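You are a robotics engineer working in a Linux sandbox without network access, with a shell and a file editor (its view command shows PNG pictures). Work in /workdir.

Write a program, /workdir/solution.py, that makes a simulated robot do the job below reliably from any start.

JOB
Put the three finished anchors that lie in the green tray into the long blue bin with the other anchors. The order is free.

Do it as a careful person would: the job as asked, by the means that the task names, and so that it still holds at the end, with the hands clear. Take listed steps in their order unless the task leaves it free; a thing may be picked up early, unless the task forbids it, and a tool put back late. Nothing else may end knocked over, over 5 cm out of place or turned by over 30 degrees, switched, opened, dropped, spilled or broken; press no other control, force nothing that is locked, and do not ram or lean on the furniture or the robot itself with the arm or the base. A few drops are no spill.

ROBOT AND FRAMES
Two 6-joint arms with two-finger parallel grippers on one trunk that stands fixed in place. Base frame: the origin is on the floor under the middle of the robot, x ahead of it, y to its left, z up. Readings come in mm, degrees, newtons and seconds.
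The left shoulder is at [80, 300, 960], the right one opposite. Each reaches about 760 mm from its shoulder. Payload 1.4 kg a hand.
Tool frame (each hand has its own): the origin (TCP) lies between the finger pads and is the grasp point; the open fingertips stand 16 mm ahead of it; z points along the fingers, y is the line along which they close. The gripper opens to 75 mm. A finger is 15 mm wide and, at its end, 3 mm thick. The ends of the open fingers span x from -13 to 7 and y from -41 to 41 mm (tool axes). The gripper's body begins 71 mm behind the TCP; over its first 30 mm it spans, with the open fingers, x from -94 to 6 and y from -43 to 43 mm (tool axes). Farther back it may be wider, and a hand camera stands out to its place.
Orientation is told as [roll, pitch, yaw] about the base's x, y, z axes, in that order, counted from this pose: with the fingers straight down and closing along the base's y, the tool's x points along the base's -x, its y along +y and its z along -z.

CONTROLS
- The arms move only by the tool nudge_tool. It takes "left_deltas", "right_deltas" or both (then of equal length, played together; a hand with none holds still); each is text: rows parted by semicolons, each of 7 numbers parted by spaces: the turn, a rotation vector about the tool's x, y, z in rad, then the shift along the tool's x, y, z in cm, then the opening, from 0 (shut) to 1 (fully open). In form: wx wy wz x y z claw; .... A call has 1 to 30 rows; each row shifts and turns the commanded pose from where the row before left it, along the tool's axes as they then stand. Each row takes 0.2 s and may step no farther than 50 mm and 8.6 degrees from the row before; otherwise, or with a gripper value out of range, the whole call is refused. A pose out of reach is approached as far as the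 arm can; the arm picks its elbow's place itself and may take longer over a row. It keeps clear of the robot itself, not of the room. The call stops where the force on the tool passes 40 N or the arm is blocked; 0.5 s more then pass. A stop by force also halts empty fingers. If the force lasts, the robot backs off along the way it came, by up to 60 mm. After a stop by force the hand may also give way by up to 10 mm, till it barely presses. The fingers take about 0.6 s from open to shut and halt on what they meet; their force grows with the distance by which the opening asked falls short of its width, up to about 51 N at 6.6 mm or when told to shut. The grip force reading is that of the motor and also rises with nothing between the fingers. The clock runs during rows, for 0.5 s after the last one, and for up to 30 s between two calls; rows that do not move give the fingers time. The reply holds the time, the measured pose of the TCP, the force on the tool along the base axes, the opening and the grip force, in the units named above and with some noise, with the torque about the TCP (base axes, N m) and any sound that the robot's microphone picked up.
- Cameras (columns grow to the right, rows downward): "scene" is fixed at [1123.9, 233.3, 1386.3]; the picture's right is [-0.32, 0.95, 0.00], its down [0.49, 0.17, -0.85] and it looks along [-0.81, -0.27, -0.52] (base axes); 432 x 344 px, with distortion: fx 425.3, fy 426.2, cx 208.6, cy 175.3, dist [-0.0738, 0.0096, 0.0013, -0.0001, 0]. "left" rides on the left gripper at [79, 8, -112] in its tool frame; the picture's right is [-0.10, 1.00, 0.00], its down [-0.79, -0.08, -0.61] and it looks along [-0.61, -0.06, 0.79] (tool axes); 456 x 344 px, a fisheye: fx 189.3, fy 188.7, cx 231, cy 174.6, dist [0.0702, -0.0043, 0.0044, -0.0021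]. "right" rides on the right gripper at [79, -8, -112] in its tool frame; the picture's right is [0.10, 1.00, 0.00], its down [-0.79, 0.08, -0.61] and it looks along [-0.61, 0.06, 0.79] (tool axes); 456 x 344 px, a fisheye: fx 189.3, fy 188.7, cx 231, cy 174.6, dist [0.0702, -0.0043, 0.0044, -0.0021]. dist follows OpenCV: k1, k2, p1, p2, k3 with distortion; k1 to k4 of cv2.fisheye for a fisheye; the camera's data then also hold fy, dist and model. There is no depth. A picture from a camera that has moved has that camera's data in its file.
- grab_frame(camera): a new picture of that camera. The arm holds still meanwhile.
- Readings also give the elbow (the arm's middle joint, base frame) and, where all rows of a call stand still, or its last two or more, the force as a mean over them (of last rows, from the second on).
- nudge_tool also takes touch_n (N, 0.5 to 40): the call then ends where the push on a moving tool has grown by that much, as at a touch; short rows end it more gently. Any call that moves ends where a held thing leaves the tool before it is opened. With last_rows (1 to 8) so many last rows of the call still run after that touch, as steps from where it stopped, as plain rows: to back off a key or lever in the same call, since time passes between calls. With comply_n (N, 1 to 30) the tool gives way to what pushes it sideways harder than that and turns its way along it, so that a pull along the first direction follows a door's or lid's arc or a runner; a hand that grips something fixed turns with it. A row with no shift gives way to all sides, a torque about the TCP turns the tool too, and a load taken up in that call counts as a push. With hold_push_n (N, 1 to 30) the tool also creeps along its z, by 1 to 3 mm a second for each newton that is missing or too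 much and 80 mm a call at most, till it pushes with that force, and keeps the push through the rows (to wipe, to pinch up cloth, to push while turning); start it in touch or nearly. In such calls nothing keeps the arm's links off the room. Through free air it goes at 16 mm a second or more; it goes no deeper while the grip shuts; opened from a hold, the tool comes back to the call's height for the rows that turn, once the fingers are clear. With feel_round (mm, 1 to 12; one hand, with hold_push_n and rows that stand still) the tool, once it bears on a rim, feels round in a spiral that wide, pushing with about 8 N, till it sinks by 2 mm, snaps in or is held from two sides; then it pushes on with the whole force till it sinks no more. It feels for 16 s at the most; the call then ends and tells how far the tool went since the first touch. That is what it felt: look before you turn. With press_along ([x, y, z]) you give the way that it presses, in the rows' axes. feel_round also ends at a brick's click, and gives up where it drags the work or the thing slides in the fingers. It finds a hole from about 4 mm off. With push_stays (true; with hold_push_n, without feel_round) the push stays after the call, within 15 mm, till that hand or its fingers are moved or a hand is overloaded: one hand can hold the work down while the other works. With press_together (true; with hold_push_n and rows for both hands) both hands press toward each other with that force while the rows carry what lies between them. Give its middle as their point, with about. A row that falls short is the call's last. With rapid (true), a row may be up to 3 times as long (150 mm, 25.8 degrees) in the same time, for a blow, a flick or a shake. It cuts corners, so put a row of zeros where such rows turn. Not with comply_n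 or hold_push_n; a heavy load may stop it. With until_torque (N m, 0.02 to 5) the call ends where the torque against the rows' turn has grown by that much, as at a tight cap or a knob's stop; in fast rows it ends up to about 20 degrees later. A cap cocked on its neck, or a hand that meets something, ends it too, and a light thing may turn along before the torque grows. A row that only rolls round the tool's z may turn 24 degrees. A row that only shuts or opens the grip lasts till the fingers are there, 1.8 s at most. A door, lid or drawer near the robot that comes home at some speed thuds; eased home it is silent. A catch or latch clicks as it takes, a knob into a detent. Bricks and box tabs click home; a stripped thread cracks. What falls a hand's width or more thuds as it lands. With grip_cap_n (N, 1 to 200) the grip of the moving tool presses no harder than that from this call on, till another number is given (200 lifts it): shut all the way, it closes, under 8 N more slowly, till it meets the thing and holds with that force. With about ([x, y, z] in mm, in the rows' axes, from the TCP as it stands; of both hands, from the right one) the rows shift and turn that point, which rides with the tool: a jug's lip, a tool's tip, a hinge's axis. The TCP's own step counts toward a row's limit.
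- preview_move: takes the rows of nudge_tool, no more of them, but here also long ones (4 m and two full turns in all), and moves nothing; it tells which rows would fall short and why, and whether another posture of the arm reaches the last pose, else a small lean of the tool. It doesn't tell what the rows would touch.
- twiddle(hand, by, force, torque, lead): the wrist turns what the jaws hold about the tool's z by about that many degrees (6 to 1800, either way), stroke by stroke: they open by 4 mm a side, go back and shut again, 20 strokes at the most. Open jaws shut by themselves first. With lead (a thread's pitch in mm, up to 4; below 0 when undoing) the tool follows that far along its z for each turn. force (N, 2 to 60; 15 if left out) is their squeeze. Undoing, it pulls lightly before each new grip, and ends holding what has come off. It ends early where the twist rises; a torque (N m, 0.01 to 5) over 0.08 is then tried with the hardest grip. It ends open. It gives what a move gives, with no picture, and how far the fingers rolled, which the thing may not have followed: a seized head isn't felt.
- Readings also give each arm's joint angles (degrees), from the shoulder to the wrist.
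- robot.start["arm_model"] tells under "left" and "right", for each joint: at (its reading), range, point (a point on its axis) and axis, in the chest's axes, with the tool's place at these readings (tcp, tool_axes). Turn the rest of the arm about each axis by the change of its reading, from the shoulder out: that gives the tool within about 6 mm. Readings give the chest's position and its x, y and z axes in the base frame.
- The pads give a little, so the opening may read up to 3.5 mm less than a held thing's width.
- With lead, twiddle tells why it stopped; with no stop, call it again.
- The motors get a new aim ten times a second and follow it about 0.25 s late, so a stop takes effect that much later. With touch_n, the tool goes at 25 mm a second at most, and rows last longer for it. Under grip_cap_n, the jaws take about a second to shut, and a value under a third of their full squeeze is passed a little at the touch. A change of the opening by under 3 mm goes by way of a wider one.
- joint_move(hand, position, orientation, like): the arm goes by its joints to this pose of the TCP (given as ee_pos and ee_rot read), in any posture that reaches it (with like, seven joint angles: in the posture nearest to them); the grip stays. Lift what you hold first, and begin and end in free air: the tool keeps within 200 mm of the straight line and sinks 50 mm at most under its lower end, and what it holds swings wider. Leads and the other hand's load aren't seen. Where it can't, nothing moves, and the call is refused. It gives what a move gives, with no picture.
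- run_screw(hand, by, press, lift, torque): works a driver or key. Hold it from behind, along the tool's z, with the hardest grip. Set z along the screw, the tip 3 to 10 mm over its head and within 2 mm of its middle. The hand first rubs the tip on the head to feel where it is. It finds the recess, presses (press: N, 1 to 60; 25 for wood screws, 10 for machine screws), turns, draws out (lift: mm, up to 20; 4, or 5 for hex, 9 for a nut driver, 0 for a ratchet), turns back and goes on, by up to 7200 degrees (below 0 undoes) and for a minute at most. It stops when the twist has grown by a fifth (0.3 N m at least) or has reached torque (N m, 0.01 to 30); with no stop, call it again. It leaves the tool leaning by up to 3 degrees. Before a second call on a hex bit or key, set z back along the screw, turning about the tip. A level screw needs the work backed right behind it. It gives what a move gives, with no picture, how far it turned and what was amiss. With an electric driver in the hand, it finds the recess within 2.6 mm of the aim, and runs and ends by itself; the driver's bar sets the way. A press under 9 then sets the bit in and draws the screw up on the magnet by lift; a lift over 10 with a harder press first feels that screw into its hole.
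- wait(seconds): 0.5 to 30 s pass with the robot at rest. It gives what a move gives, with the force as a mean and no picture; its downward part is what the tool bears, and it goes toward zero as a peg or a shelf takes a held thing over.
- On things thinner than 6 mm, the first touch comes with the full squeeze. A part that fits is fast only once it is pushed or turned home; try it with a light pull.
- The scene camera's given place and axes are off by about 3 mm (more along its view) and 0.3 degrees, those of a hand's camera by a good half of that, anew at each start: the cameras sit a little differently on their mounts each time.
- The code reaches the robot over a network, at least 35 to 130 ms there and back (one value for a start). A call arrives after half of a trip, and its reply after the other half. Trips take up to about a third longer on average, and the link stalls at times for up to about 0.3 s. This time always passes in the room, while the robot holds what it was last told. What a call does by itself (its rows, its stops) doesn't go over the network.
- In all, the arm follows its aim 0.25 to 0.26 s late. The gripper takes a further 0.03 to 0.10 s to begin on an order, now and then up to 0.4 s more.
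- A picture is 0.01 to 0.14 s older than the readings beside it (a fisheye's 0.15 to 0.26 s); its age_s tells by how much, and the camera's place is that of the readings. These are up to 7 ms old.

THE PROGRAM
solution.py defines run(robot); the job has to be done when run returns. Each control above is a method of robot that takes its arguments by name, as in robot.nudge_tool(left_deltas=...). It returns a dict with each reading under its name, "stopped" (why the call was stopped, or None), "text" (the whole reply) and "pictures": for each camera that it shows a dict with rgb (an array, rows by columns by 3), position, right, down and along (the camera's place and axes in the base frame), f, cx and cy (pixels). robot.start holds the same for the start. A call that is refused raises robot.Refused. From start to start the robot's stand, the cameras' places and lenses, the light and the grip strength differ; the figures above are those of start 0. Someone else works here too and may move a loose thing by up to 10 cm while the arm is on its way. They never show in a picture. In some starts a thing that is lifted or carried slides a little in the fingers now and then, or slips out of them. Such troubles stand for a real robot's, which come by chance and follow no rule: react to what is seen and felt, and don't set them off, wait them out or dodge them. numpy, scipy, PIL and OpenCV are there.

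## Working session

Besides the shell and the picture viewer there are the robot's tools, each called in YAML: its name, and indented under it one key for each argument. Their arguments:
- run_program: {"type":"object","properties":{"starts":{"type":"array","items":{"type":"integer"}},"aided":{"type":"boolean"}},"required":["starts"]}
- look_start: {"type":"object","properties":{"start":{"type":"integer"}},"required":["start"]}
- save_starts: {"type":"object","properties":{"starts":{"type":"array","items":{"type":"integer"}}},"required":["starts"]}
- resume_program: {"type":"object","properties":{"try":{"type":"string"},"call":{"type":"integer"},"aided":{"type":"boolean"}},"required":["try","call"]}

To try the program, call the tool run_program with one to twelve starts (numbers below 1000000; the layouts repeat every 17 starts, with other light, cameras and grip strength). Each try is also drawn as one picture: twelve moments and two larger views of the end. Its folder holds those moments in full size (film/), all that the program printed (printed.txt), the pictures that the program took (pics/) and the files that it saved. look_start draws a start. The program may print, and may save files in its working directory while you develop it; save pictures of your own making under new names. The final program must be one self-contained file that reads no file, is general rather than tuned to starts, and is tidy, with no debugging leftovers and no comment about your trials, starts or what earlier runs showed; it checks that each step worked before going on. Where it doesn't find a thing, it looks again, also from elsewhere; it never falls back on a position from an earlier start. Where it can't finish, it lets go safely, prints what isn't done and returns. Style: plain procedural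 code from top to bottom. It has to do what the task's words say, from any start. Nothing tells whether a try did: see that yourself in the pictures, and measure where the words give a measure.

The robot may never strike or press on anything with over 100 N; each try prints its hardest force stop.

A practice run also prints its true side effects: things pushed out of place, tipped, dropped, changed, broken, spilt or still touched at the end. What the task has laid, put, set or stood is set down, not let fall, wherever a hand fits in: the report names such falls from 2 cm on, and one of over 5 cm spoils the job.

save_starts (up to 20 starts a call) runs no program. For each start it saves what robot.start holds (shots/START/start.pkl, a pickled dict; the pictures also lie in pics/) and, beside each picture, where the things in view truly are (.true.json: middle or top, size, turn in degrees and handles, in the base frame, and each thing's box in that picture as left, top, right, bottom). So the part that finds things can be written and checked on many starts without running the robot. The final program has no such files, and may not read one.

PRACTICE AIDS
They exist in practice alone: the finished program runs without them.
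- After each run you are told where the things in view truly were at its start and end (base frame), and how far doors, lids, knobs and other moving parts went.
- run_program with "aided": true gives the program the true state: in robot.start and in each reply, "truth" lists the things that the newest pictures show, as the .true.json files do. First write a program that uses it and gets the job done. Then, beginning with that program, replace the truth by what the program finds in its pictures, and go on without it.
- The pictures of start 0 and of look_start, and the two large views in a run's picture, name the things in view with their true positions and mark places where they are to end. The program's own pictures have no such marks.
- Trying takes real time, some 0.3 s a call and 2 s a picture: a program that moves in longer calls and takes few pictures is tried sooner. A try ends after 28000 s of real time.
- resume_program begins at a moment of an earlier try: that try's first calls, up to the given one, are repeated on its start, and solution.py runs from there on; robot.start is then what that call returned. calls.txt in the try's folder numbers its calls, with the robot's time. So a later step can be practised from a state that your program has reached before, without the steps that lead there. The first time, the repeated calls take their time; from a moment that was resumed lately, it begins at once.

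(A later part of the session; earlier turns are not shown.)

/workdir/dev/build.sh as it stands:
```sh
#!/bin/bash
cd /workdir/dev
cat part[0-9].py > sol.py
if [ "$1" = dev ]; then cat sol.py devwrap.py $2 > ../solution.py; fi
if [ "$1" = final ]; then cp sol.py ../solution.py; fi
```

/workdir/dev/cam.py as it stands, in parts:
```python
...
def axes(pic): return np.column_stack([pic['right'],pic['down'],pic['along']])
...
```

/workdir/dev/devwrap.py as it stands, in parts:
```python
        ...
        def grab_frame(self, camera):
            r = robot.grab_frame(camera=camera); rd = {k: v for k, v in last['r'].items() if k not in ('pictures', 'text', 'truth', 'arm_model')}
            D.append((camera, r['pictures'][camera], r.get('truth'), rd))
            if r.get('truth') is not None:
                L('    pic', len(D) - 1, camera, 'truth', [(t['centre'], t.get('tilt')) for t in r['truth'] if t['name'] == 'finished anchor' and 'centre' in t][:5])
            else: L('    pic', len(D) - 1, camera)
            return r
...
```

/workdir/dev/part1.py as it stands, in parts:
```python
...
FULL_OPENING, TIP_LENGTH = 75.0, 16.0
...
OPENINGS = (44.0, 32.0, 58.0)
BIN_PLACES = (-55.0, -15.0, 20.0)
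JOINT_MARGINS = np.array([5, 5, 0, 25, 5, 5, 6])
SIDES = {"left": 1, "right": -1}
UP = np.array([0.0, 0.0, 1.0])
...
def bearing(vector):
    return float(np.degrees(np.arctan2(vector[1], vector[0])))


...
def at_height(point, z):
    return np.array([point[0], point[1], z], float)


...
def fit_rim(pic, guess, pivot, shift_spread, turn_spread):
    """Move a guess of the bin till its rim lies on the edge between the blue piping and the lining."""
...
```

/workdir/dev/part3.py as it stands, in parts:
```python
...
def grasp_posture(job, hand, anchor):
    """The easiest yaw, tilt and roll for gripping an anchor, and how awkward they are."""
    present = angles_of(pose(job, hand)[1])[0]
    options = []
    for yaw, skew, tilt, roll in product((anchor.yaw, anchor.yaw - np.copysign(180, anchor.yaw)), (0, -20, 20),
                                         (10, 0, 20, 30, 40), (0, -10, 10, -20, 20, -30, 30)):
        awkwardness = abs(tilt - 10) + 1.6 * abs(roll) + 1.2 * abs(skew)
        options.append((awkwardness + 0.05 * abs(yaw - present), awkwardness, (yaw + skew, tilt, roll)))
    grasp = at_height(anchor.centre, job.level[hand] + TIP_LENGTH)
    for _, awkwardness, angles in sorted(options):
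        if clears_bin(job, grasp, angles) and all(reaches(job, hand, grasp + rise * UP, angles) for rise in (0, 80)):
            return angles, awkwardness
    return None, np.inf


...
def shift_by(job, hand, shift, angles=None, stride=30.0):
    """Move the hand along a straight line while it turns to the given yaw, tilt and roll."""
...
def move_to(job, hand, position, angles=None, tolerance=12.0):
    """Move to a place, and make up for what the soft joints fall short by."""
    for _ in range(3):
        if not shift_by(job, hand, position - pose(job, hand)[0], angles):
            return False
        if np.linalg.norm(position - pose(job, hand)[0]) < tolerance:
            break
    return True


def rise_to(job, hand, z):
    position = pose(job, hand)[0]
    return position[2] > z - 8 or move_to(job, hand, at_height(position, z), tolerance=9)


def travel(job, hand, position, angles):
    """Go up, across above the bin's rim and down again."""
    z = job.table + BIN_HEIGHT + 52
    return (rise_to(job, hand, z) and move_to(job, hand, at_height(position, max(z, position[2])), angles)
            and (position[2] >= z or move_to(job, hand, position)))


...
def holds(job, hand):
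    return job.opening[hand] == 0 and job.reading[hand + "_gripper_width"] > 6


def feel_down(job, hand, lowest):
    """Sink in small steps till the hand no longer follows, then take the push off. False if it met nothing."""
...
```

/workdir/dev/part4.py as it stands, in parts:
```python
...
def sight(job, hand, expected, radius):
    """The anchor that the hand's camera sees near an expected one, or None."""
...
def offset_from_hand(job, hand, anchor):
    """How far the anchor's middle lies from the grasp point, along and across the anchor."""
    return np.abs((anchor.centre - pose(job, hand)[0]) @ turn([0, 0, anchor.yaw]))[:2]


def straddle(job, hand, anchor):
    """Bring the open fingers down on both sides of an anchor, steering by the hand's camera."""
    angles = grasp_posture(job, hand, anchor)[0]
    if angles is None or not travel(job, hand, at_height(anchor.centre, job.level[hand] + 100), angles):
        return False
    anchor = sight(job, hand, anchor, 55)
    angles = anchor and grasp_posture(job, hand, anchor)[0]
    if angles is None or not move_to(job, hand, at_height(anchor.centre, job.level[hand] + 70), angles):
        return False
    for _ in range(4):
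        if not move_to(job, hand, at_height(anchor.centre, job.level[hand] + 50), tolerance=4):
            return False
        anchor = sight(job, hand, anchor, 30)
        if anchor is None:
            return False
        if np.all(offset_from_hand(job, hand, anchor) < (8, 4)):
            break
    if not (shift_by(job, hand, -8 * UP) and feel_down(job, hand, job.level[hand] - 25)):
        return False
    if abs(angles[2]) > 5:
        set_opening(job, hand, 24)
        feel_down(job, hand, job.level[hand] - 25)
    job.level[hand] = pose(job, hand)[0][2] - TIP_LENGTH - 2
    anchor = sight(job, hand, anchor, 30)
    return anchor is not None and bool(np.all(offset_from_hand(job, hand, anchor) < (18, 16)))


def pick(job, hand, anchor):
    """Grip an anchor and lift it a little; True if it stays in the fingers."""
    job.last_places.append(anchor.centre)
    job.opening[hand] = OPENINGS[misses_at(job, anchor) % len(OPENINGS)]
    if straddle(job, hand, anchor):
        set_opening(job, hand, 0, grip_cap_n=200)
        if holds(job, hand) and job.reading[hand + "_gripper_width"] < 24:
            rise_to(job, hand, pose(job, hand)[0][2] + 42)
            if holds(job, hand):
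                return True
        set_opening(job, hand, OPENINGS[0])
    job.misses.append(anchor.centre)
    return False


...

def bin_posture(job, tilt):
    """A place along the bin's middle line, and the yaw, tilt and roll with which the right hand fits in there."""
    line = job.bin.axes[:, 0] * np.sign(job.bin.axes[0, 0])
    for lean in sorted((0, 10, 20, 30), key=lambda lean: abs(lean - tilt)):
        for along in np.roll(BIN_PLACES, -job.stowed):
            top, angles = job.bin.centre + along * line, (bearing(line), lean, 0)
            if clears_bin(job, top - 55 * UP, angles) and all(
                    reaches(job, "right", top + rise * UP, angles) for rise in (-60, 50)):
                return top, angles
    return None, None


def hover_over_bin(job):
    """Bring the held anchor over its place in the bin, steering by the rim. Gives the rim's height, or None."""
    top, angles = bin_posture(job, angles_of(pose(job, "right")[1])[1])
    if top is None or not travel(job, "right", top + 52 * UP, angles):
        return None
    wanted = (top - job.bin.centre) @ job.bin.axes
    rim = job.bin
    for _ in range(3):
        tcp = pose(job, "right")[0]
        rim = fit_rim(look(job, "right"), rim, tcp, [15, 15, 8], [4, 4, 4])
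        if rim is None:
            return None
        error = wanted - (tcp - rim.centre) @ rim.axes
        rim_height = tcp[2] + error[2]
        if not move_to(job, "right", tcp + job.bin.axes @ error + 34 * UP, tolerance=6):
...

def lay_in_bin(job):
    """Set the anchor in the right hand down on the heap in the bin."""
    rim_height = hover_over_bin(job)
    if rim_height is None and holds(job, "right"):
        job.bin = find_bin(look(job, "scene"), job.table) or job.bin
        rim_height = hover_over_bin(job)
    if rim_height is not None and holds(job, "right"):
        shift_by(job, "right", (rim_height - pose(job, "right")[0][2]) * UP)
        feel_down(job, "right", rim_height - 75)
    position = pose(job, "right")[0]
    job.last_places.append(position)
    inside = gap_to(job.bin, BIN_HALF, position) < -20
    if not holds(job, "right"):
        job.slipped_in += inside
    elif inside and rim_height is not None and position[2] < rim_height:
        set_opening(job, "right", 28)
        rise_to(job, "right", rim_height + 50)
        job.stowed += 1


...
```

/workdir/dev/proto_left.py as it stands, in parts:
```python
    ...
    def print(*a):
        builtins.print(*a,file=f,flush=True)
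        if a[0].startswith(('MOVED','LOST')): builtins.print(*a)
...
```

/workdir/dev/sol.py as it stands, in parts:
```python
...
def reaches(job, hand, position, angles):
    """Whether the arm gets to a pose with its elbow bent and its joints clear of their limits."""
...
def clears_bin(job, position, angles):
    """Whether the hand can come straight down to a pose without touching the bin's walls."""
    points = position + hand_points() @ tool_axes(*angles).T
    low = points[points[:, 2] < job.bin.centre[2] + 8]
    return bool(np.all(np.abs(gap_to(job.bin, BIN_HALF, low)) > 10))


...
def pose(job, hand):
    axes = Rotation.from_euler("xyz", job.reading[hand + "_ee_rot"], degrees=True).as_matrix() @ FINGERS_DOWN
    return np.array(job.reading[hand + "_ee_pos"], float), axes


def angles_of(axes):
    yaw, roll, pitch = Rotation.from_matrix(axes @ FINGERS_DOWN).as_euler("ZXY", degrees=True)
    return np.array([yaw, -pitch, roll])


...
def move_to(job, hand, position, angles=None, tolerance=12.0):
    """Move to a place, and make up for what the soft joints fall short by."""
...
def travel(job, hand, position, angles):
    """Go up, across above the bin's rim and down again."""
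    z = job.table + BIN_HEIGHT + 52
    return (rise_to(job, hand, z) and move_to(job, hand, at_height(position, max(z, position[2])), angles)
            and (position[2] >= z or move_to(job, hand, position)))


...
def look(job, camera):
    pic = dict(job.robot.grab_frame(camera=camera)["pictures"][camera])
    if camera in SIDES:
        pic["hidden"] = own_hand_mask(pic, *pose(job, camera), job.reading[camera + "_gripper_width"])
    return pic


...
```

View /workdir/dev/v.png

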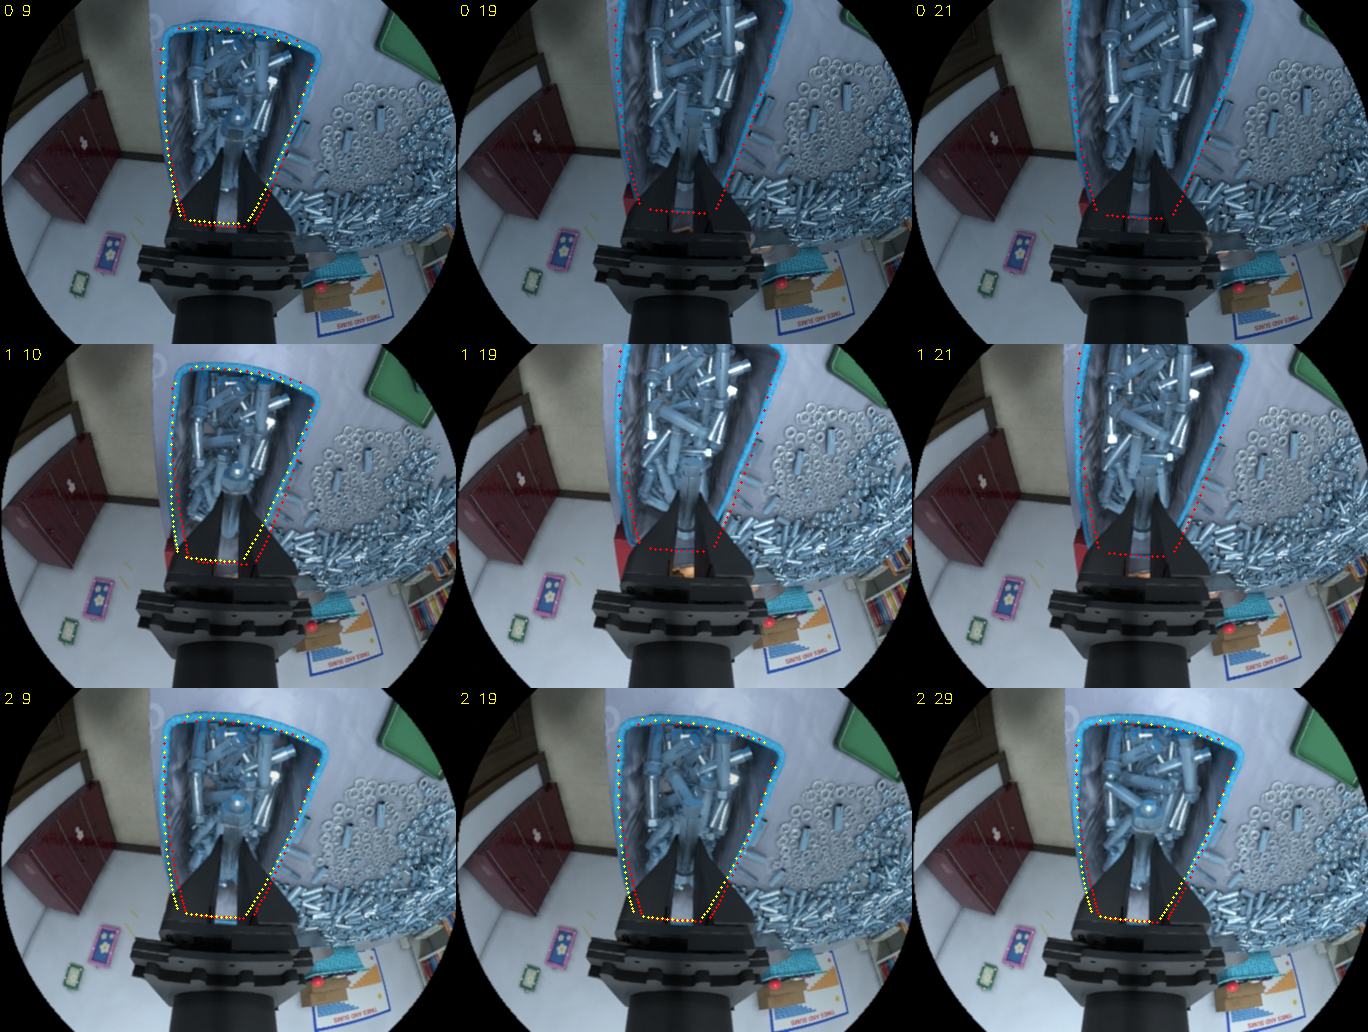

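```bash
cd /workdir/dev && python - <<'EOF'
s=open('part4.py').read()
i=s.index("def bin_posture("); j=s.index("def lay_in_bin(")
s=s[:i]+'''def bin_posture(job, tilt):
    """A place along the bin's middle line, and the yaw, tilt and roll with which the right hand fits in there."""
    line = job.bin.axes[:, 0]
    for lean in sorted((0, 10, 20, 30), key=lambda lean: abs(lean - tilt)):
        for along in np.roll(BIN_PLACES, -job.stowed):
            top, angles = job.bin.centre + along * line, (bearing(line), lean, 0)
            if clears_bin(job, top - 55 * UP, angles) and all(
                    reaches(job, "right", top + rise * UP, angles) for rise in (-60, 30)):
                return along, angles
    return None, None


def hover_over_bin(job):
    """Bring the held anchor over its place in the bin, steering by the rim. Gives the rim's height, or None."""
    along, angles = bin_posture(job, angles_of(pose(job, "right")[1])[1])
    if along is None or not travel(job, "right", job.bin.centre + job.bin.axes @ RIM_VIEWPOINT, angles):
        return None
    tcp = pose(job, "right")[0]
    rim = fit_rim(look(job, "right"), job.bin, tcp, [15, 15, 8], [4, 4, 4])
    if rim is None:
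        return None
    top = tcp + job.bin.axes @ (np.array([along, 0, 0]) - (tcp - rim.centre) @ rim.axes)
    return top[2] if move_to(job, "right", top + 30 * UP, tolerance=7) else None


'''+s[j:]
open('part4.py','w').write(s)
s=open('part1.py').read()
s=s.replace("JOINT_MARGINS =","RIM_VIEWPOINT = np.array([-72.0, 0.0, 52.0])    # from here the hand's camera sees the bin's near end\nJOINT_MARGINS =")
open('part1.py','w').write(s)
EOF
./build.sh dev; grep -A45 'hover_over_bin  -> 855.9' ../runs/008_start0/log.txt | cut -c1-120 | head -28;  grep -B22 -m1 'feel_down  left' ../runs/008_start0/log.txt | cut -c1-120 | grep '^      \.'
```

```text
  > hover_over_bin  -> 855.9
      . r 80.3 [504.9, -153.0, 857.5] [0.7, -10.4, -45.9] F [-0.3, 0.5, 0.8] w 13.0  
      . r 81.1 [504.4, -154.5, 853.5] [0.5, -10.3, -45.9] F [-4.7, -0.9, 0.7] w 13.0  
      . r 81.9 [504.1, -154.6, 848.7] [0.5, -10.3, -45.9] F [-0.4, 0.4, 1.7] w 13.0  
      . r 82.8 [504.5, -154.3, 847.8] [0.6, -10.4, -45.9] F [-0.6, 0.4, 0.9] w 13.0  
      . r 83.6 [504.2, -154.6, 844.5] [0.6, -10.3, -45.9] F [-0.3, 1.4, 1.2] w 13.0  
      . r 84.4 [504.4, -154.6, 841.3] [0.5, -10.3, -45.9] F [0.5, 0.4, 1.1] w 13.0  
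      . r 85.2 [504.1, -154.6, 838.7] [0.6, -10.3, -45.9] F [1.3, 0.8, 0.9] w 13.0  
      . r 86.0 [504.0, -154.4, 838.0] [0.6, -10.3, -45.9] F [3.1, 1.1, 4.5] w 13.0  
      . r 86.8 [504.1, -154.4, 837.7] [0.7, -10.3, -45.9] F [0.3, 0.6, 2.7] w 13.0  
      . r 87.6 [505.2, -154.3, 836.9] [0.9, -10.4, -46.0] F [1.2, 1.7, 4.6] w 13.0  
      . r 88.5 [502.2, -154.7, 837.1] [0.3, -10.1, -45.8] F [-4.7, -1.8, -1.4] w 13.0  
  > feel_down  right 780.9 -> True
      . r 89.9 [501.7, -154.6, 837.1] [0.2, -10.0, -45.8] F [0.5, 0.4, 0.2] w 27.8  
      . r 91.1 [500.5, -155.8, 898.0] [-0.9, -9.5, -45.7] F [-6.1, -1.8, -3.4] w 27.8  
  > lay_in_bin  -> None
      . r 91.9 [503.2, -155.8, 916.6] [-0.1, -9.9, -45.9] F [-2.7, -0.5, -2.5] w 27.8  
      . r 94.7 [312.2, -411.7, 938.6] [-0.4, -5.0, -0.1] F [6.7, -3.7, 1.5] w 27.8  
== survey 
    pic 10 scene truth [([469.0, -137.0, 792.0], 109), ([518.0, 192.0, 763.0], 86), ([555.0, 144.0, 763.0], 87), ([479.0
  > find_tray pic 749.9 -> box[516.  192.4 761.1] yaw -45 lean 0.0
  > fit_rim pic box[ 535.9 -188.5  858.9] yaw -46 lean 0.0 [40 40 0.1] -> box[ 538.6 -189.6  858.9] yaw -46 lean 0.0
  > find_bin pic 749.9 -> box[ 538.6 -189.6  858.9] yaw -46 lean 0.0
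  > find_bars pic -> [<[549.8 142.8 760.9] y20 l77 s0.98> <[513.5 190.6 760.9] y39 l81 s0.90> <[636.4 192.4 760.9] y-69 
  > survey  -> [<[549.8 142.8 760.9] y20 l77 s0.98> <[513.5 190.6 760.9] y39 l81 s0.90>]
  > grasp_posture  left <[549.8 142.8 760.9] y20 l77 s0.98> -> [[20.0 10 0] 0.0]
  > grasp_posture  right <[549.8 142.8 760.9] y20 l77 s0.98> -> [[20.0 40 20] 62.0]
  > grasp_posture  left <[385.3  25.4 749.9] y0 l0 s0.00> -> [[0 10 0] 0.0]
      . l 16.5 [476.8, 231.9, 853.1] [0.1, -10.9, -37.6] F [1.1, 0.1, 2.5] w 44.2  
      . l 18.0 [479.2, 221.7, 816.6] [-0.7, -9.2, -44.9] F [-4.5, 1.5, 1.4] w 44.2  
      . l 18.8 [483.5, 221.0, 798.8] [-0.8, -9.0, -45.0] F [-6.2, 1.9, 1.6] w 44.2  
      . l 19.9 [487.9, 220.3, 793.6] [-0.4, -9.6, -45.1] F [-0.6, 0.7, 1.4] w 44.2  
      . l 20.7 [487.5, 220.2, 790.8] [-0.2, -9.8, -45.2] F [1.5, -0.3, 1.9] w 44.2  
      . l 21.5 [486.9, 220.3, 789.0] [-0.2, -9.8, -45.2] F [0.2, 0.1, 2.3] w 44.2  
      . l 22.3 [486.3, 220.2, 786.4] [-0.2, -9.8, -45.2] F [0.1, 0.3, 1.5] w 44.2  
      . l 23.1 [486.5, 219.9, 782.4] [-0.2, -9.8, -45.2] F [0.1, 0.3, 1.2] w 44.2  
      . l 24.0 [487.5, 219.9, 780.1] [-0.1, -9.9, -45.2] F [0.0, 0.9, 1.9] w 44.2  
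      . l 24.8 [487.6, 219.8, 775.8] [-0.2, -9.8, -45.3] F [0.0, 0.0, 2.6] w 44.2  
      . l 25.6 [487.0, 219.9, 773.1] [-0.2, -9.8, -45.3] F [0.2, -0.1, 2.4] w 44.2  
      . l 26.4 [486.9, 220.0, 770.5] [-0.2, -9.8, -45.2] F [-0.4, 1.1, 0.9] w 44.2  
      . l 27.2 [486.9, 220.3, 770.1] [-0.2, -9.7, -45.2] F [1.3, -0.5, 4.2] w 44.2  
      . l 28.0 [486.8, 219.8, 770.0] [-0.2, -9.8, -45.2] F [-2.5, 1.3, 4.7] w 44.2  
      . l 28.8 [486.9, 220.1, 770.1] [-0.2, -9.8, -45.2] F [-1.7, 0.6, 4.7] w 44.2  
      . l 29.6 [487.2, 219.8, 771.0] [-0.2, -9.8, -45.3] F [5.3, -1.2, 0.9] w 44.2  
```

run_program:
  starts: [3,4,5,6,7,9]
  aided: true

```text
start 3: the program ran to its end; ended at 292 s after 284 calls; force stops 0; side effects: none; picture: runs/009_start3/film.png
truly, at the start (base frame, mm): finished anchor middle [477.0, 232.0, 763.0], turned -134.0 degrees; blue fabric bin top [539.0, -191.0, 754.0], turned -135.0 degrees; finished anchor middle [517.0, 191.0, 763.0], turned 45.0 degrees; finished anchor middle [554.0, 143.0, 763.0], turned 98.0 degrees; finished anchor middle [479.0, -193.0, 791.0], turned 95.0 degrees; finished anchor middle [477.0, -195.0, 773.0], turned -120.0 degrees; finished anchor middle [518.0, -210.0, 793.0], turned 6.0 degrees; finished anchor middle [433.0, -151.0, 781.0], turned 136.0 degrees; finished anchor middle [553.0, -263.0, 798.0], turned -146.0 degrees; finished anchor middle [494.0, -166.0, 798.0], turned 166.0 degrees; finished anchor middle [528.0, -192.0, 806.0], turned -134.0 degrees; finished anchor middle [452.0, -138.0, 791.0], turned 1.0 degrees; finished anchor middle [528.0, -200.0, 784.0], turned -164.0 degrees; finished anchor middle [563.0, -234.0, 809.0], turned 52.0 degrees; finished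 anchor middle [549.0, -257.0, 763.0], turned -123.0 degrees; blue fabric bin middle [539.0, -191.0, 806.0], turned -135.0 degrees
truly, at the end (base frame, mm): finished anchor middle [481.0, -156.0, 807.0], turned -79.0 degrees; blue fabric bin top [539.0, -191.0, 754.0], turned -135.0 degrees; finished anchor middle [548.0, -203.0, 820.0], turned 43.0 degrees; finished anchor middle [533.0, -172.0, 810.0], turned -161.0 degrees; finished anchor middle [479.0, -193.0, 790.0], turned 110.0 degrees; finished anchor middle [553.0, -264.0, 797.0], turned -146.0 degrees; finished anchor middle [477.0, -195.0, 773.0], turned -120.0 degrees; finished anchor middle [517.0, -208.0, 793.0], turned 3.0 degrees; finished anchor middle [433.0, -150.0, 781.0], turned 135.0 degrees; finished anchor middle [549.0, -257.0, 763.0], turned -123.0 degrees; finished anchor middle [577.0, -265.0, 789.0], turned -1.0 degrees; finished anchor middle [527.0, -192.0, 805.0], turned -135.0 degrees; finished anchor middle [494.0, -167.0, 795.0], turned 170.0 degrees; finished anchor middle [563.0, -234.0, 808.0], turned 53.0 degrees; finished anchor middle [451.0, -139.0, 790.0], turned -1.0 degrees; finished anchor middle [564.0, -231.0, 788.0], turned -134.0 degrees
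Done: 3 anchors set down in the bin, 0 slipped into it.

start 4: the program ran to its end; ended at 282 s after 277 calls; force stops 0; side effects: none; picture: runs/009_start4/film.png
truly, at the start (base frame, mm): finished anchor middle [442.0, 197.0, 763.0], turned -134.0 degrees; finished anchor middle [481.0, 156.0, 763.0], turned 45.0 degrees; finished anchor middle [519.0, 108.0, 763.0], turned 98.0 degrees; finished anchor middle [444.0, -228.0, 791.0], turned 95.0 degrees; finished anchor middle [482.0, -245.0, 793.0], turned 6.0 degrees; finished anchor middle [441.0, -230.0, 773.0], turned -120.0 degrees; finished anchor middle [493.0, -228.0, 806.0], turned -134.0 degrees; finished anchor middle [458.0, -201.0, 798.0], turned 166.0 degrees; finished anchor middle [398.0, -186.0, 781.0], turned 136.0 degrees; finished anchor middle [518.0, -299.0, 798.0], turned -146.0 degrees; finished anchor middle [492.0, -236.0, 784.0], turned -164.0 degrees; finished anchor middle [417.0, -174.0, 791.0], turned 1.0 degrees; finished anchor middle [528.0, -269.0, 809.0], turned 52.0 degrees; blue fabric bin middle [503.0, -226.0, 806.0], turned -135.0 degrees; finished anchor middle [478.0, -179.0, 806.0], turned 52.0 degrees; finished anchor middle [514.0, -293.0, 763.0], turned -123.0 degrees
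truly, at the end (base frame, mm): finished anchor middle [446.0, -193.0, 807.0], turned -92.0 degrees; finished anchor middle [520.0, -243.0, 821.0], turned 52.0 degrees; finished anchor middle [506.0, -212.0, 810.0], turned 61.0 degrees; finished anchor middle [444.0, -229.0, 791.0], turned 107.0 degrees; finished anchor middle [518.0, -299.0, 798.0], turned -146.0 degrees; finished anchor middle [441.0, -230.0, 773.0], turned -120.0 degrees; finished anchor middle [482.0, -244.0, 793.0], turned 3.0 degrees; finished anchor middle [398.0, -186.0, 781.0], turned 133.0 degrees; finished anchor middle [492.0, -227.0, 806.0], turned -135.0 degrees; finished anchor middle [514.0, -293.0, 763.0], turned -123.0 degrees; finished anchor middle [528.0, -269.0, 808.0], turned 51.0 degrees; finished anchor middle [459.0, -202.0, 795.0], turned 170.0 degrees; finished anchor middle [542.0, -301.0, 789.0], turned -2.0 degrees; finished anchor middle [415.0, -174.0, 790.0], turned -1.0 degrees; finished anchor middle [492.0, -235.0, 784.0], turned -166.0 degrees; finished anchor middle [528.0, -266.0, 788.0], turned -134.0 degrees
Done: 3 anchors set down in the bin, 0 slipped into it.

start 5: the program ran to its end; ended at 386 s after 366 calls; force stops 0; side effects: none; picture: runs/009_start5/film.png
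truly, at the start (base frame, mm): finished anchor middle [513.0, 197.0, 763.0], turned -134.0 degrees; finished anchor middle [552.0, 156.0, 763.0], turned 45.0 degrees; finished anchor middle [590.0, 108.0, 763.0], turned 98.0 degrees; finished anchor middle [469.0, -186.0, 781.0], turned 136.0 degrees; finished anchor middle [515.0, -228.0, 791.0], turned 95.0 degrees; finished anchor middle [512.0, -230.0, 773.0], turned -120.0 degrees; finished anchor middle [487.0, -174.0, 791.0], turned 1.0 degrees; finished anchor middle [529.0, -201.0, 798.0], turned 166.0 degrees; finished anchor middle [553.0, -245.0, 793.0], turned 6.0 degrees; finished anchor middle [490.0, -184.0, 763.0], turned -131.0 degrees; finished anchor middle [563.0, -228.0, 806.0], turned -134.0 degrees; finished anchor middle [500.0, -157.0, 784.0], turned 60.0 degrees; finished anchor middle [563.0, -236.0, 784.0], turned -164.0 degrees; finished anchor middle [549.0, -179.0, 806.0], turned 52.0 degrees; finished anchor middle [489.0, -139.0, 777.0], turned -48.0 degrees; blue fabric bin middle [574.0, -226.0, 806.0], turned -135.0 degrees
truly, at the end (base frame, mm): finished anchor middle [521.0, -206.0, 798.0], turned -25.0 degrees; finished anchor middle [526.0, -192.0, 809.0], turned -101.0 degrees; finished anchor middle [534.0, -199.0, 823.0], turned 55.0 degrees; finished anchor middle [515.0, -228.0, 790.0], turned 96.0 degrees; finished anchor middle [468.0, -186.0, 781.0], turned 133.0 degrees; finished anchor middle [512.0, -230.0, 773.0], turned -120.0 degrees; finished anchor middle [485.0, -174.0, 790.0], turned 1.0 degrees; finished anchor middle [552.0, -244.0, 792.0], turned 3.0 degrees; finished anchor middle [589.0, -300.0, 797.0], turned -146.0 degrees; finished anchor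 middle [532.0, -199.0, 791.0], turned 167.0 degrees; finished anchor middle [563.0, -228.0, 805.0], turned -136.0 degrees; finished anchor middle [585.0, -293.0, 763.0], turned -123.0 degrees; finished anchor middle [563.0, -236.0, 784.0], turned -167.0 degrees; finished anchor middle [599.0, -270.0, 808.0], turned 54.0 degrees; finished anchor middle [613.0, -301.0, 789.0], turned 0.0 degrees; finished anchor middle [498.0, -157.0, 783.0], turned 54.0 degrees
Done: 3 anchors set down in the bin, 0 slipped into it.

start 6: the program ran to its end; ended at 275 s after 274 calls; force stops 0; side effects: none; picture: runs/009_start6/film.png
truly, at the start (base frame, mm): finished anchor middle [477.0, 232.0, 763.0], turned -134.0 degrees; finished anchor middle [517.0, 191.0, 763.0], turned 45.0 degrees; finished anchor middle [554.0, 143.0, 763.0], turned 98.0 degrees; finished anchor middle [479.0, -193.0, 791.0], turned 95.0 degrees; finished anchor middle [433.0, -151.0, 781.0], turned 136.0 degrees; finished anchor middle [494.0, -166.0, 798.0], turned 166.0 degrees; finished anchor middle [553.0, -263.0, 798.0], turned -146.0 degrees; finished anchor middle [528.0, -192.0, 806.0], turned -134.0 degrees; finished anchor middle [452.0, -138.0, 791.0], turned 1.0 degrees; finished anchor middle [563.0, -234.0, 809.0], turned 52.0 degrees; blue fabric bin middle [539.0, -191.0, 806.0], turned -135.0 degrees; finished anchor middle [564.0, -231.0, 788.0], turned -133.0 degrees; green checking tray middle [516.0, 191.0, 758.0], turned -135.0 degrees; finished anchor middle [514.0, -144.0, 806.0], turned 52.0 degrees; finished anchor middle [489.0, -106.0, 805.0], turned 72.0 degrees; finished anchor middle [606.0, -288.0, 786.0], turned 115.0 degrees
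truly, at the end (base frame, mm): finished anchor middle [481.0, -179.0, 797.0], turned -145.0 degrees; finished anchor middle [524.0, -242.0, 813.0], turned 16.0 degrees; finished anchor middle [542.0, -179.0, 812.0], turned -132.0 degrees; finished anchor middle [480.0, -193.0, 790.0], turned 96.0 degrees; finished anchor middle [554.0, -264.0, 798.0], turned -146.0 degrees; finished anchor middle [433.0, -151.0, 781.0], turned 135.0 degrees; finished anchor middle [518.0, -209.0, 792.0], turned 6.0 degrees; finished anchor middle [577.0, -265.0, 789.0], turned -2.0 degrees; finished anchor middle [527.0, -191.0, 806.0], turned -137.0 degrees; finished anchor middle [564.0, -234.0, 808.0], turned 52.0 degrees; finished anchor middle [451.0, -138.0, 790.0], turned 1.0 degrees; finished anchor middle [564.0, -231.0, 788.0], turned -134.0 degrees; blue fabric bin middle [539.0, -191.0, 806.0], turned -135.0 degrees; finished anchor middle [606.0, -288.0, 786.0], turned 115.0 degrees; finished anchor middle [570.0, -214.0, 792.0], turned 92.0 degrees; green checking tray middle [518.0, 189.0, 758.0], turned -135.0 degrees
Done: 3 anchors set down in the bin, 0 slipped into it.

start 7: the program ran to its end; ended at 274 s after 280 calls; force stops 0; side effects: none; picture: runs/009_start7/film.png
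truly, at the start (base frame, mm): finished anchor middle [442.0, 197.0, 763.0], turned -134.0 degrees; blue fabric bin top [503.0, -226.0, 754.0], turned -135.0 degrees; finished anchor middle [481.0, 156.0, 763.0], turned 45.0 degrees; finished anchor middle [519.0, 108.0, 763.0], turned 98.0 degrees; finished anchor middle [444.0, -228.0, 791.0], turned 95.0 degrees; finished anchor middle [482.0, -245.0, 793.0], turned 6.0 degrees; finished anchor middle [441.0, -230.0, 773.0], turned -120.0 degrees; finished anchor middle [493.0, -228.0, 806.0], turned -134.0 degrees; finished anchor middle [458.0, -201.0, 798.0], turned 166.0 degrees; finished anchor middle [398.0, -186.0, 781.0], turned 136.0 degrees; finished anchor middle [518.0, -299.0, 798.0], turned -146.0 degrees; finished anchor middle [492.0, -236.0, 784.0], turned -164.0 degrees; finished anchor middle [528.0, -269.0, 809.0], turned 52.0 degrees; finished anchor middle [417.0, -174.0, 791.0], turned 1.0 degrees; blue fabric bin middle [503.0, -226.0, 806.0], turned -135.0 degrees; finished anchor middle [478.0, -179.0, 806.0], turned 52.0 degrees
truly, at the end (base frame, mm): finished anchor middle [444.0, -188.0, 808.0], turned -17.0 degrees; finished anchor middle [510.0, -237.0, 818.0], turned 33.0 degrees; finished anchor middle [496.0, -208.0, 808.0], turned -153.0 degrees; finished anchor middle [444.0, -228.0, 790.0], turned 99.0 degrees; finished anchor middle [518.0, -299.0, 798.0], turned -145.0 degrees; finished anchor middle [441.0, -230.0, 773.0], turned -120.0 degrees; finished anchor middle [481.0, -245.0, 793.0], turned 5.0 degrees; finished anchor middle [398.0, -186.0, 781.0], turned 134.0 degrees; finished anchor middle [489.0, -229.0, 806.0], turned -131.0 degrees; finished anchor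 middle [458.0, -201.0, 797.0], turned 167.0 degrees; finished anchor middle [514.0, -293.0, 763.0], turned -123.0 degrees; finished anchor middle [528.0, -270.0, 808.0], turned 51.0 degrees; finished anchor middle [542.0, -301.0, 789.0], turned -2.0 degrees; finished anchor middle [414.0, -174.0, 789.0], turned 2.0 degrees; finished anchor middle [492.0, -235.0, 783.0], turned -165.0 degrees; finished anchor middle [528.0, -266.0, 788.0], turned -133.0 degrees
Done: 3 anchors set down in the bin, 0 slipped into it.

start 9: the program ran to its end; ended at 306 s after 306 calls; force stops 0; side effects: finished anchor was let fall 3 cm into its place; picture: runs/009_start9/film.png
truly, at the start (base frame, mm): finished anchor middle [477.0, 232.0, 763.0], turned -134.0 degrees; finished anchor middle [517.0, 191.0, 763.0], turned 45.0 degrees; finished anchor middle [554.0, 143.0, 763.0], turned 98.0 degrees; finished anchor middle [479.0, -193.0, 791.0], turned 95.0 degrees; finished anchor middle [477.0, -195.0, 773.0], turned -120.0 degrees; finished anchor middle [518.0, -210.0, 793.0], turned 6.0 degrees; finished anchor middle [433.0, -151.0, 781.0], turned 136.0 degrees; finished anchor middle [553.0, -263.0, 798.0], turned -146.0 degrees; finished anchor middle [494.0, -166.0, 798.0], turned 166.0 degrees; finished anchor middle [528.0, -192.0, 806.0], turned -134.0 degrees; finished anchor middle [452.0, -138.0, 791.0], turned 1.0 degrees; finished anchor middle [528.0, -200.0, 784.0], turned -164.0 degrees; finished anchor middle [549.0, -257.0, 763.0], turned -123.0 degrees; finished anchor middle [563.0, -234.0, 809.0], turned 52.0 degrees; blue fabric bin middle [539.0, -191.0, 806.0], turned -135.0 degrees; finished anchor middle [564.0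, -231.0, 788.0], turned -133.0 degrees
truly, at the end (base frame, mm): finished anchor middle [477.0, -173.0, 796.0], turned -151.0 degrees; finished anchor middle [544.0, -199.0, 817.0], turned 21.0 degrees; finished anchor middle [532.0, -171.0, 808.0], turned 90.0 degrees; finished anchor middle [479.0, -193.0, 790.0], turned 105.0 degrees; finished anchor middle [553.0, -264.0, 798.0], turned -144.0 degrees; finished anchor middle [516.0, -209.0, 793.0], turned 3.0 degrees; finished anchor middle [433.0, -151.0, 781.0], turned 134.0 degrees; finished anchor middle [549.0, -257.0, 763.0], turned -123.0 degrees; finished anchor middle [525.0, -193.0, 806.0], turned -137.0 degrees; finished anchor middle [494.0, -166.0, 797.0], turned 167.0 degrees; finished anchor middle [577.0, -265.0, 789.0], turned -1.0 degrees; finished anchor middle [563.0, -235.0, 807.0], turned 49.0 degrees; finished anchor middle [449.0, -138.0, 789.0], turned 4.0 degrees; finished anchor middle [527.0, -200.0, 783.0], turned -167.0 degrees; finished anchor middle [564.0, -231.0, 788.0], turned -133.0 degrees; blue fabric bin middle [539.0, -191.0, 806.0], turned -135.0 degrees
Done: 3 anchors set down in the bin, 0 slipped into it.
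```

```bash
cd /workdir/dev && cat > ana.py <<'EOF'
import sys,glob,re,numpy as np
for d in sorted(glob.glob(f'/workdir/runs/{sys.argv[1]}_start*')):
    L=open(d+'/log.txt').read().split('\n')
    out=[]
    for i,l in enumerate(L):
        if 'STOP' in l: out.append(f'{i}:'+l[l.index('STOP'):][:90])
        if '> pick' in l and 'False' in l: out.append(f'{i}:pickfail')
        if '> feel_down' in l and 'False' in l: out.append(f'{i}:feelfail')
        if ('> hover_over_bin' in l or '> lay_on_table' in l or '> passing' in l) and l.endswith('None'): out.append(f'{i}:'+l.split()[1]+' None')
        if '> lay_in_bin' in l:
            z=[x for x in L[i-4:i] if x.startswith('      .')]
            m=re.findall(r'\[([^\]]*)\]',z[-2]) if len(z)>1 else None
            if m: out.append('bin@'+m[0].split(',')[2].strip())
        if l.startswith('      .') and l.rstrip().endswith("']"): out.append(f'{i}:'+l[l.rindex("['"):][:70])
    print(d.split('/')[-1],out)
EOF
python ana.py 009; grep -v '^      \.' ../runs/009_start5/log.txt | grep -B12 -A3 'pick.*False' | cut -c1-180
```

```text
009_start3 ['bin@897.3', 'bin@830.2', 'bin@838.6']
009_start4 ['bin@828.4', 'bin@828.4', 'bin@898.0']
009_start5 ['bin@824.2', '181:pickfail', 'bin@921.8', '376:pickfail', 'bin@833.6']
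009_start6 ['bin@895.1', 'bin@890.7', 'bin@835.6']
009_start7 ['bin@840.4', 'bin@898.3', 'bin@898.7']
009_start9 ['bin@900.8', 'bin@830.5', 'bin@831.8']
== pick  left <[581.6 107.4 757.3] y22 l82 s0.78>
  > grasp_posture  left <[581.6 107.4 757.3] y22 l82 s0.78> -> [[21.7 30 0] 20.0]
    pic 11 left truth [([522.0, -197.0, 803.0], 134), ([551.0, 158.0, 763.0], 87), ([590.0, 108.0, 763.0], 87)]
  > find_bars pic -> [<[586.7 111.6 762. ] y22 l72 s0.93> <[545.4 159.8 762. ] y47 l72 s0.43>]
  > grasp_posture  left <[586.7 111.6 762. ] y22 l72 s0.93> -> [[22.3 30 0] 20.0]
    pic 12 left truth [([522.0, -197.0, 803.0], 134), ([551.0, 158.0, 763.0], 87), ([590.0, 108.0, 763.0], 87)]
  > find_bars pic -> [<[587.7 113.2 762. ] y23 l69 s0.95>]
  > offset_from_hand  left <[587.7 113.2 762. ] y23 l69 s0.95> -> [1.  1.4]
  > feel_down  left 726.0 -> True
    pic 13 left truth [([522.0, -197.0, 803.0], 134), ([551.0, 158.0, 763.0], 87), ([591.0, 108.0, 763.0], 87)]
  > find_bars pic -> [<[606.9 119.1 757. ] y21 l77 s0.96>]
  > offset_from_hand  left <[606.9 119.1 757. ] y21 l77 s0.96> -> [18.9  0.4]
  > pick  left <[581.6 107.4 757.3] y22 l82 s0.78> -> False
== survey 
    pic 14 scene truth [([522.0, -197.0, 803.0], 134), ([551.0, 158.0, 763.0], 87), ([591.0, 108.0, 763.0], 87), ([515.0, -228.0, 790.0], 74), ([469.0, -186.0, 781.0], 50)]
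  > find_tray pic 746.3 -> box[547.4 154.5 757.5] yaw -45 lean 0.0
--
== pick  left <[582.5 107.  757.3] y21 l82 s0.80>
  > grasp_posture  left <[582.5 107.  757.3] y21 l82 s0.80> -> [[21.3 30 0] 20.0]
    pic 24 left truth [([521.0, -205.0, 799.0], 126), ([528.0, -190.0, 810.0], 111), ([591.0, 108.0, 763.0], 87)]
  > find_bars pic -> [<[584.5 110.2 762.6] y23 l72 s0.94>]
  > grasp_posture  left <[584.5 110.2 762.6] y23 l72 s0.94> -> [[22.7 30 0] 20.0]
    pic 25 left truth [([521.0, -205.0, 799.0], 126), ([528.0, -190.0, 810.0], 111), ([591.0, 108.0, 763.0], 87)]
  > find_bars pic -> [<[591.5 112.5 762.6] y23 l70 s0.96>]
  > offset_from_hand  left <[591.5 112.5 762.6] y23 l70 s0.96> -> [7.9 0.7]
  > feel_down  left 726.6 -> True
    pic 26 left truth [([521.0, -205.0, 799.0], 126), ([528.0, -190.0, 810.0], 111), ([592.0, 108.0, 763.0], 87)]
  > find_bars pic -> [<[607.5 119.  757. ] y22 l74 s1.00>]
  > offset_from_hand  left <[607.5 119.  757. ] y22 l74 s1.00> -> [23.8  0.8]
  > pick  left <[582.5 107.  757.3] y21 l82 s0.80> -> False
== survey 
    pic 27 scene truth [([521.0, -205.0, 799.0], 126), ([528.0, -190.0, 810.0], 111), ([592.0, 108.0, 763.0], 87), ([515.0, -228.0, 790.0], 74), ([468.0, -186.0, 781.0], 50)]
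  > find_tray pic 746.3 -> box[548.2 154.4 757.5] yaw -45 lean 0.0
```

```bash
cd /workdir/dev && python - <<'EOF'
s=open('part4.py').read()
i=s.index("    if not (shift_by(job, hand, -8 * UP) and feel_down"); j=s.index("def pick(")
s=s[:i]+'''    for _ in range(3):
        if not (shift_by(job, hand, -8 * UP) and feel_down(job, hand, job.level[hand] - 25)):
            return False
        if abs(angles[2]) > 5:
            set_opening(job, hand, 26)
            feel_down(job, hand, job.level[hand] - 25)
        job.level[hand] = pose(job, hand)[0][2] - TIP_LENGTH - 1
        anchor = sight(job, hand, anchor, 35)
        if anchor is None:
            return False
        if np.all(offset_from_hand(job, hand, anchor) < (15, 13)):
            return True
        set_opening(job, hand, OPENINGS[0])
        rise_to(job, hand, job.level[hand] + 48)
        move_to(job, hand, at_height(anchor.centre, job.level[hand] + 40), tolerance=4)
    return False


'''+s[j:]
s=s.replace('''        feel_down(job, "right", rim_height - 75)
''','''        feel_down(job, "right", rim_height - 75)
    if rim_height is not None and holds(job, "right"):
        set_opening(job, "right", 0, grip_cap_n=LIGHT_GRIP)
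        feel_down(job, "right", rim_height - 75)
''')
open('part4.py','w').write(s)
s=open('part3.py').read()
s=s.replace("for rise in (0, 80))","for rise in (0, 60))")
open('part3.py','w').write(s)
s=open('part1.py').read()
s=s.replace("[5, 5, 0, 25, 5, 5, 6]","[5, 5, 0, 22, 5, 5, 6]").replace("BIN_PLACES =","LIGHT_GRIP = 3.0\nBIN_PLACES =")
open('part1.py','w').write(s)
EOF
cat > hook_fall.py <<'EOF'

def HOOK(G, L):
    so, rt, fd = G['set_opening'], G['rise_to'], G['feel_down']; st = {'known': [], 'b': None, 'first': None}
    def A(job):
        T = job.robot.grab_frame(camera='right')['truth']
        return [np.array([*t['centre'], t.get('tilt', 0)], float) for t in T if t['name'] == 'finished anchor' and 'centre' in t]
    def set_opening(job, hand, opening, **k):
        if hand == 'right' and k.get('grip_cap_n', 200) < 200: st['first'] = pose(job, hand)[0][2]
        if hand == 'right' and opening == 28:
            a = A(job); p = pose(job, hand)[0]; a.sort(key=lambda x: np.linalg.norm(x[:3] - p))
            st['b'] = (a[0], p); st['known'] += a[1:]
        so(job, hand, opening, **k)
    def rise_to(job, hand, z):
        o = rt(job, hand, z)
        if st['b'] is not None:
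            b, p = st['b']; st['b'] = None
            a = [x for x in A(job) if all(np.linalg.norm(x[:3] - k[:3]) > 6 for k in st['known'])]
            if a:
                x = min(a, key=lambda x: np.linalg.norm(x[:2] - b[:2]))
                L('FALL first', st['first'], 'tcp', p[2], 'held', b, 'rest', x, 'fall', b[2] - x[2])
        return o
    G['set_opening'], G['rise_to'] = set_opening, rise_to
EOF
./build.sh dev hook_fall.py
```

```text
(no output)
```

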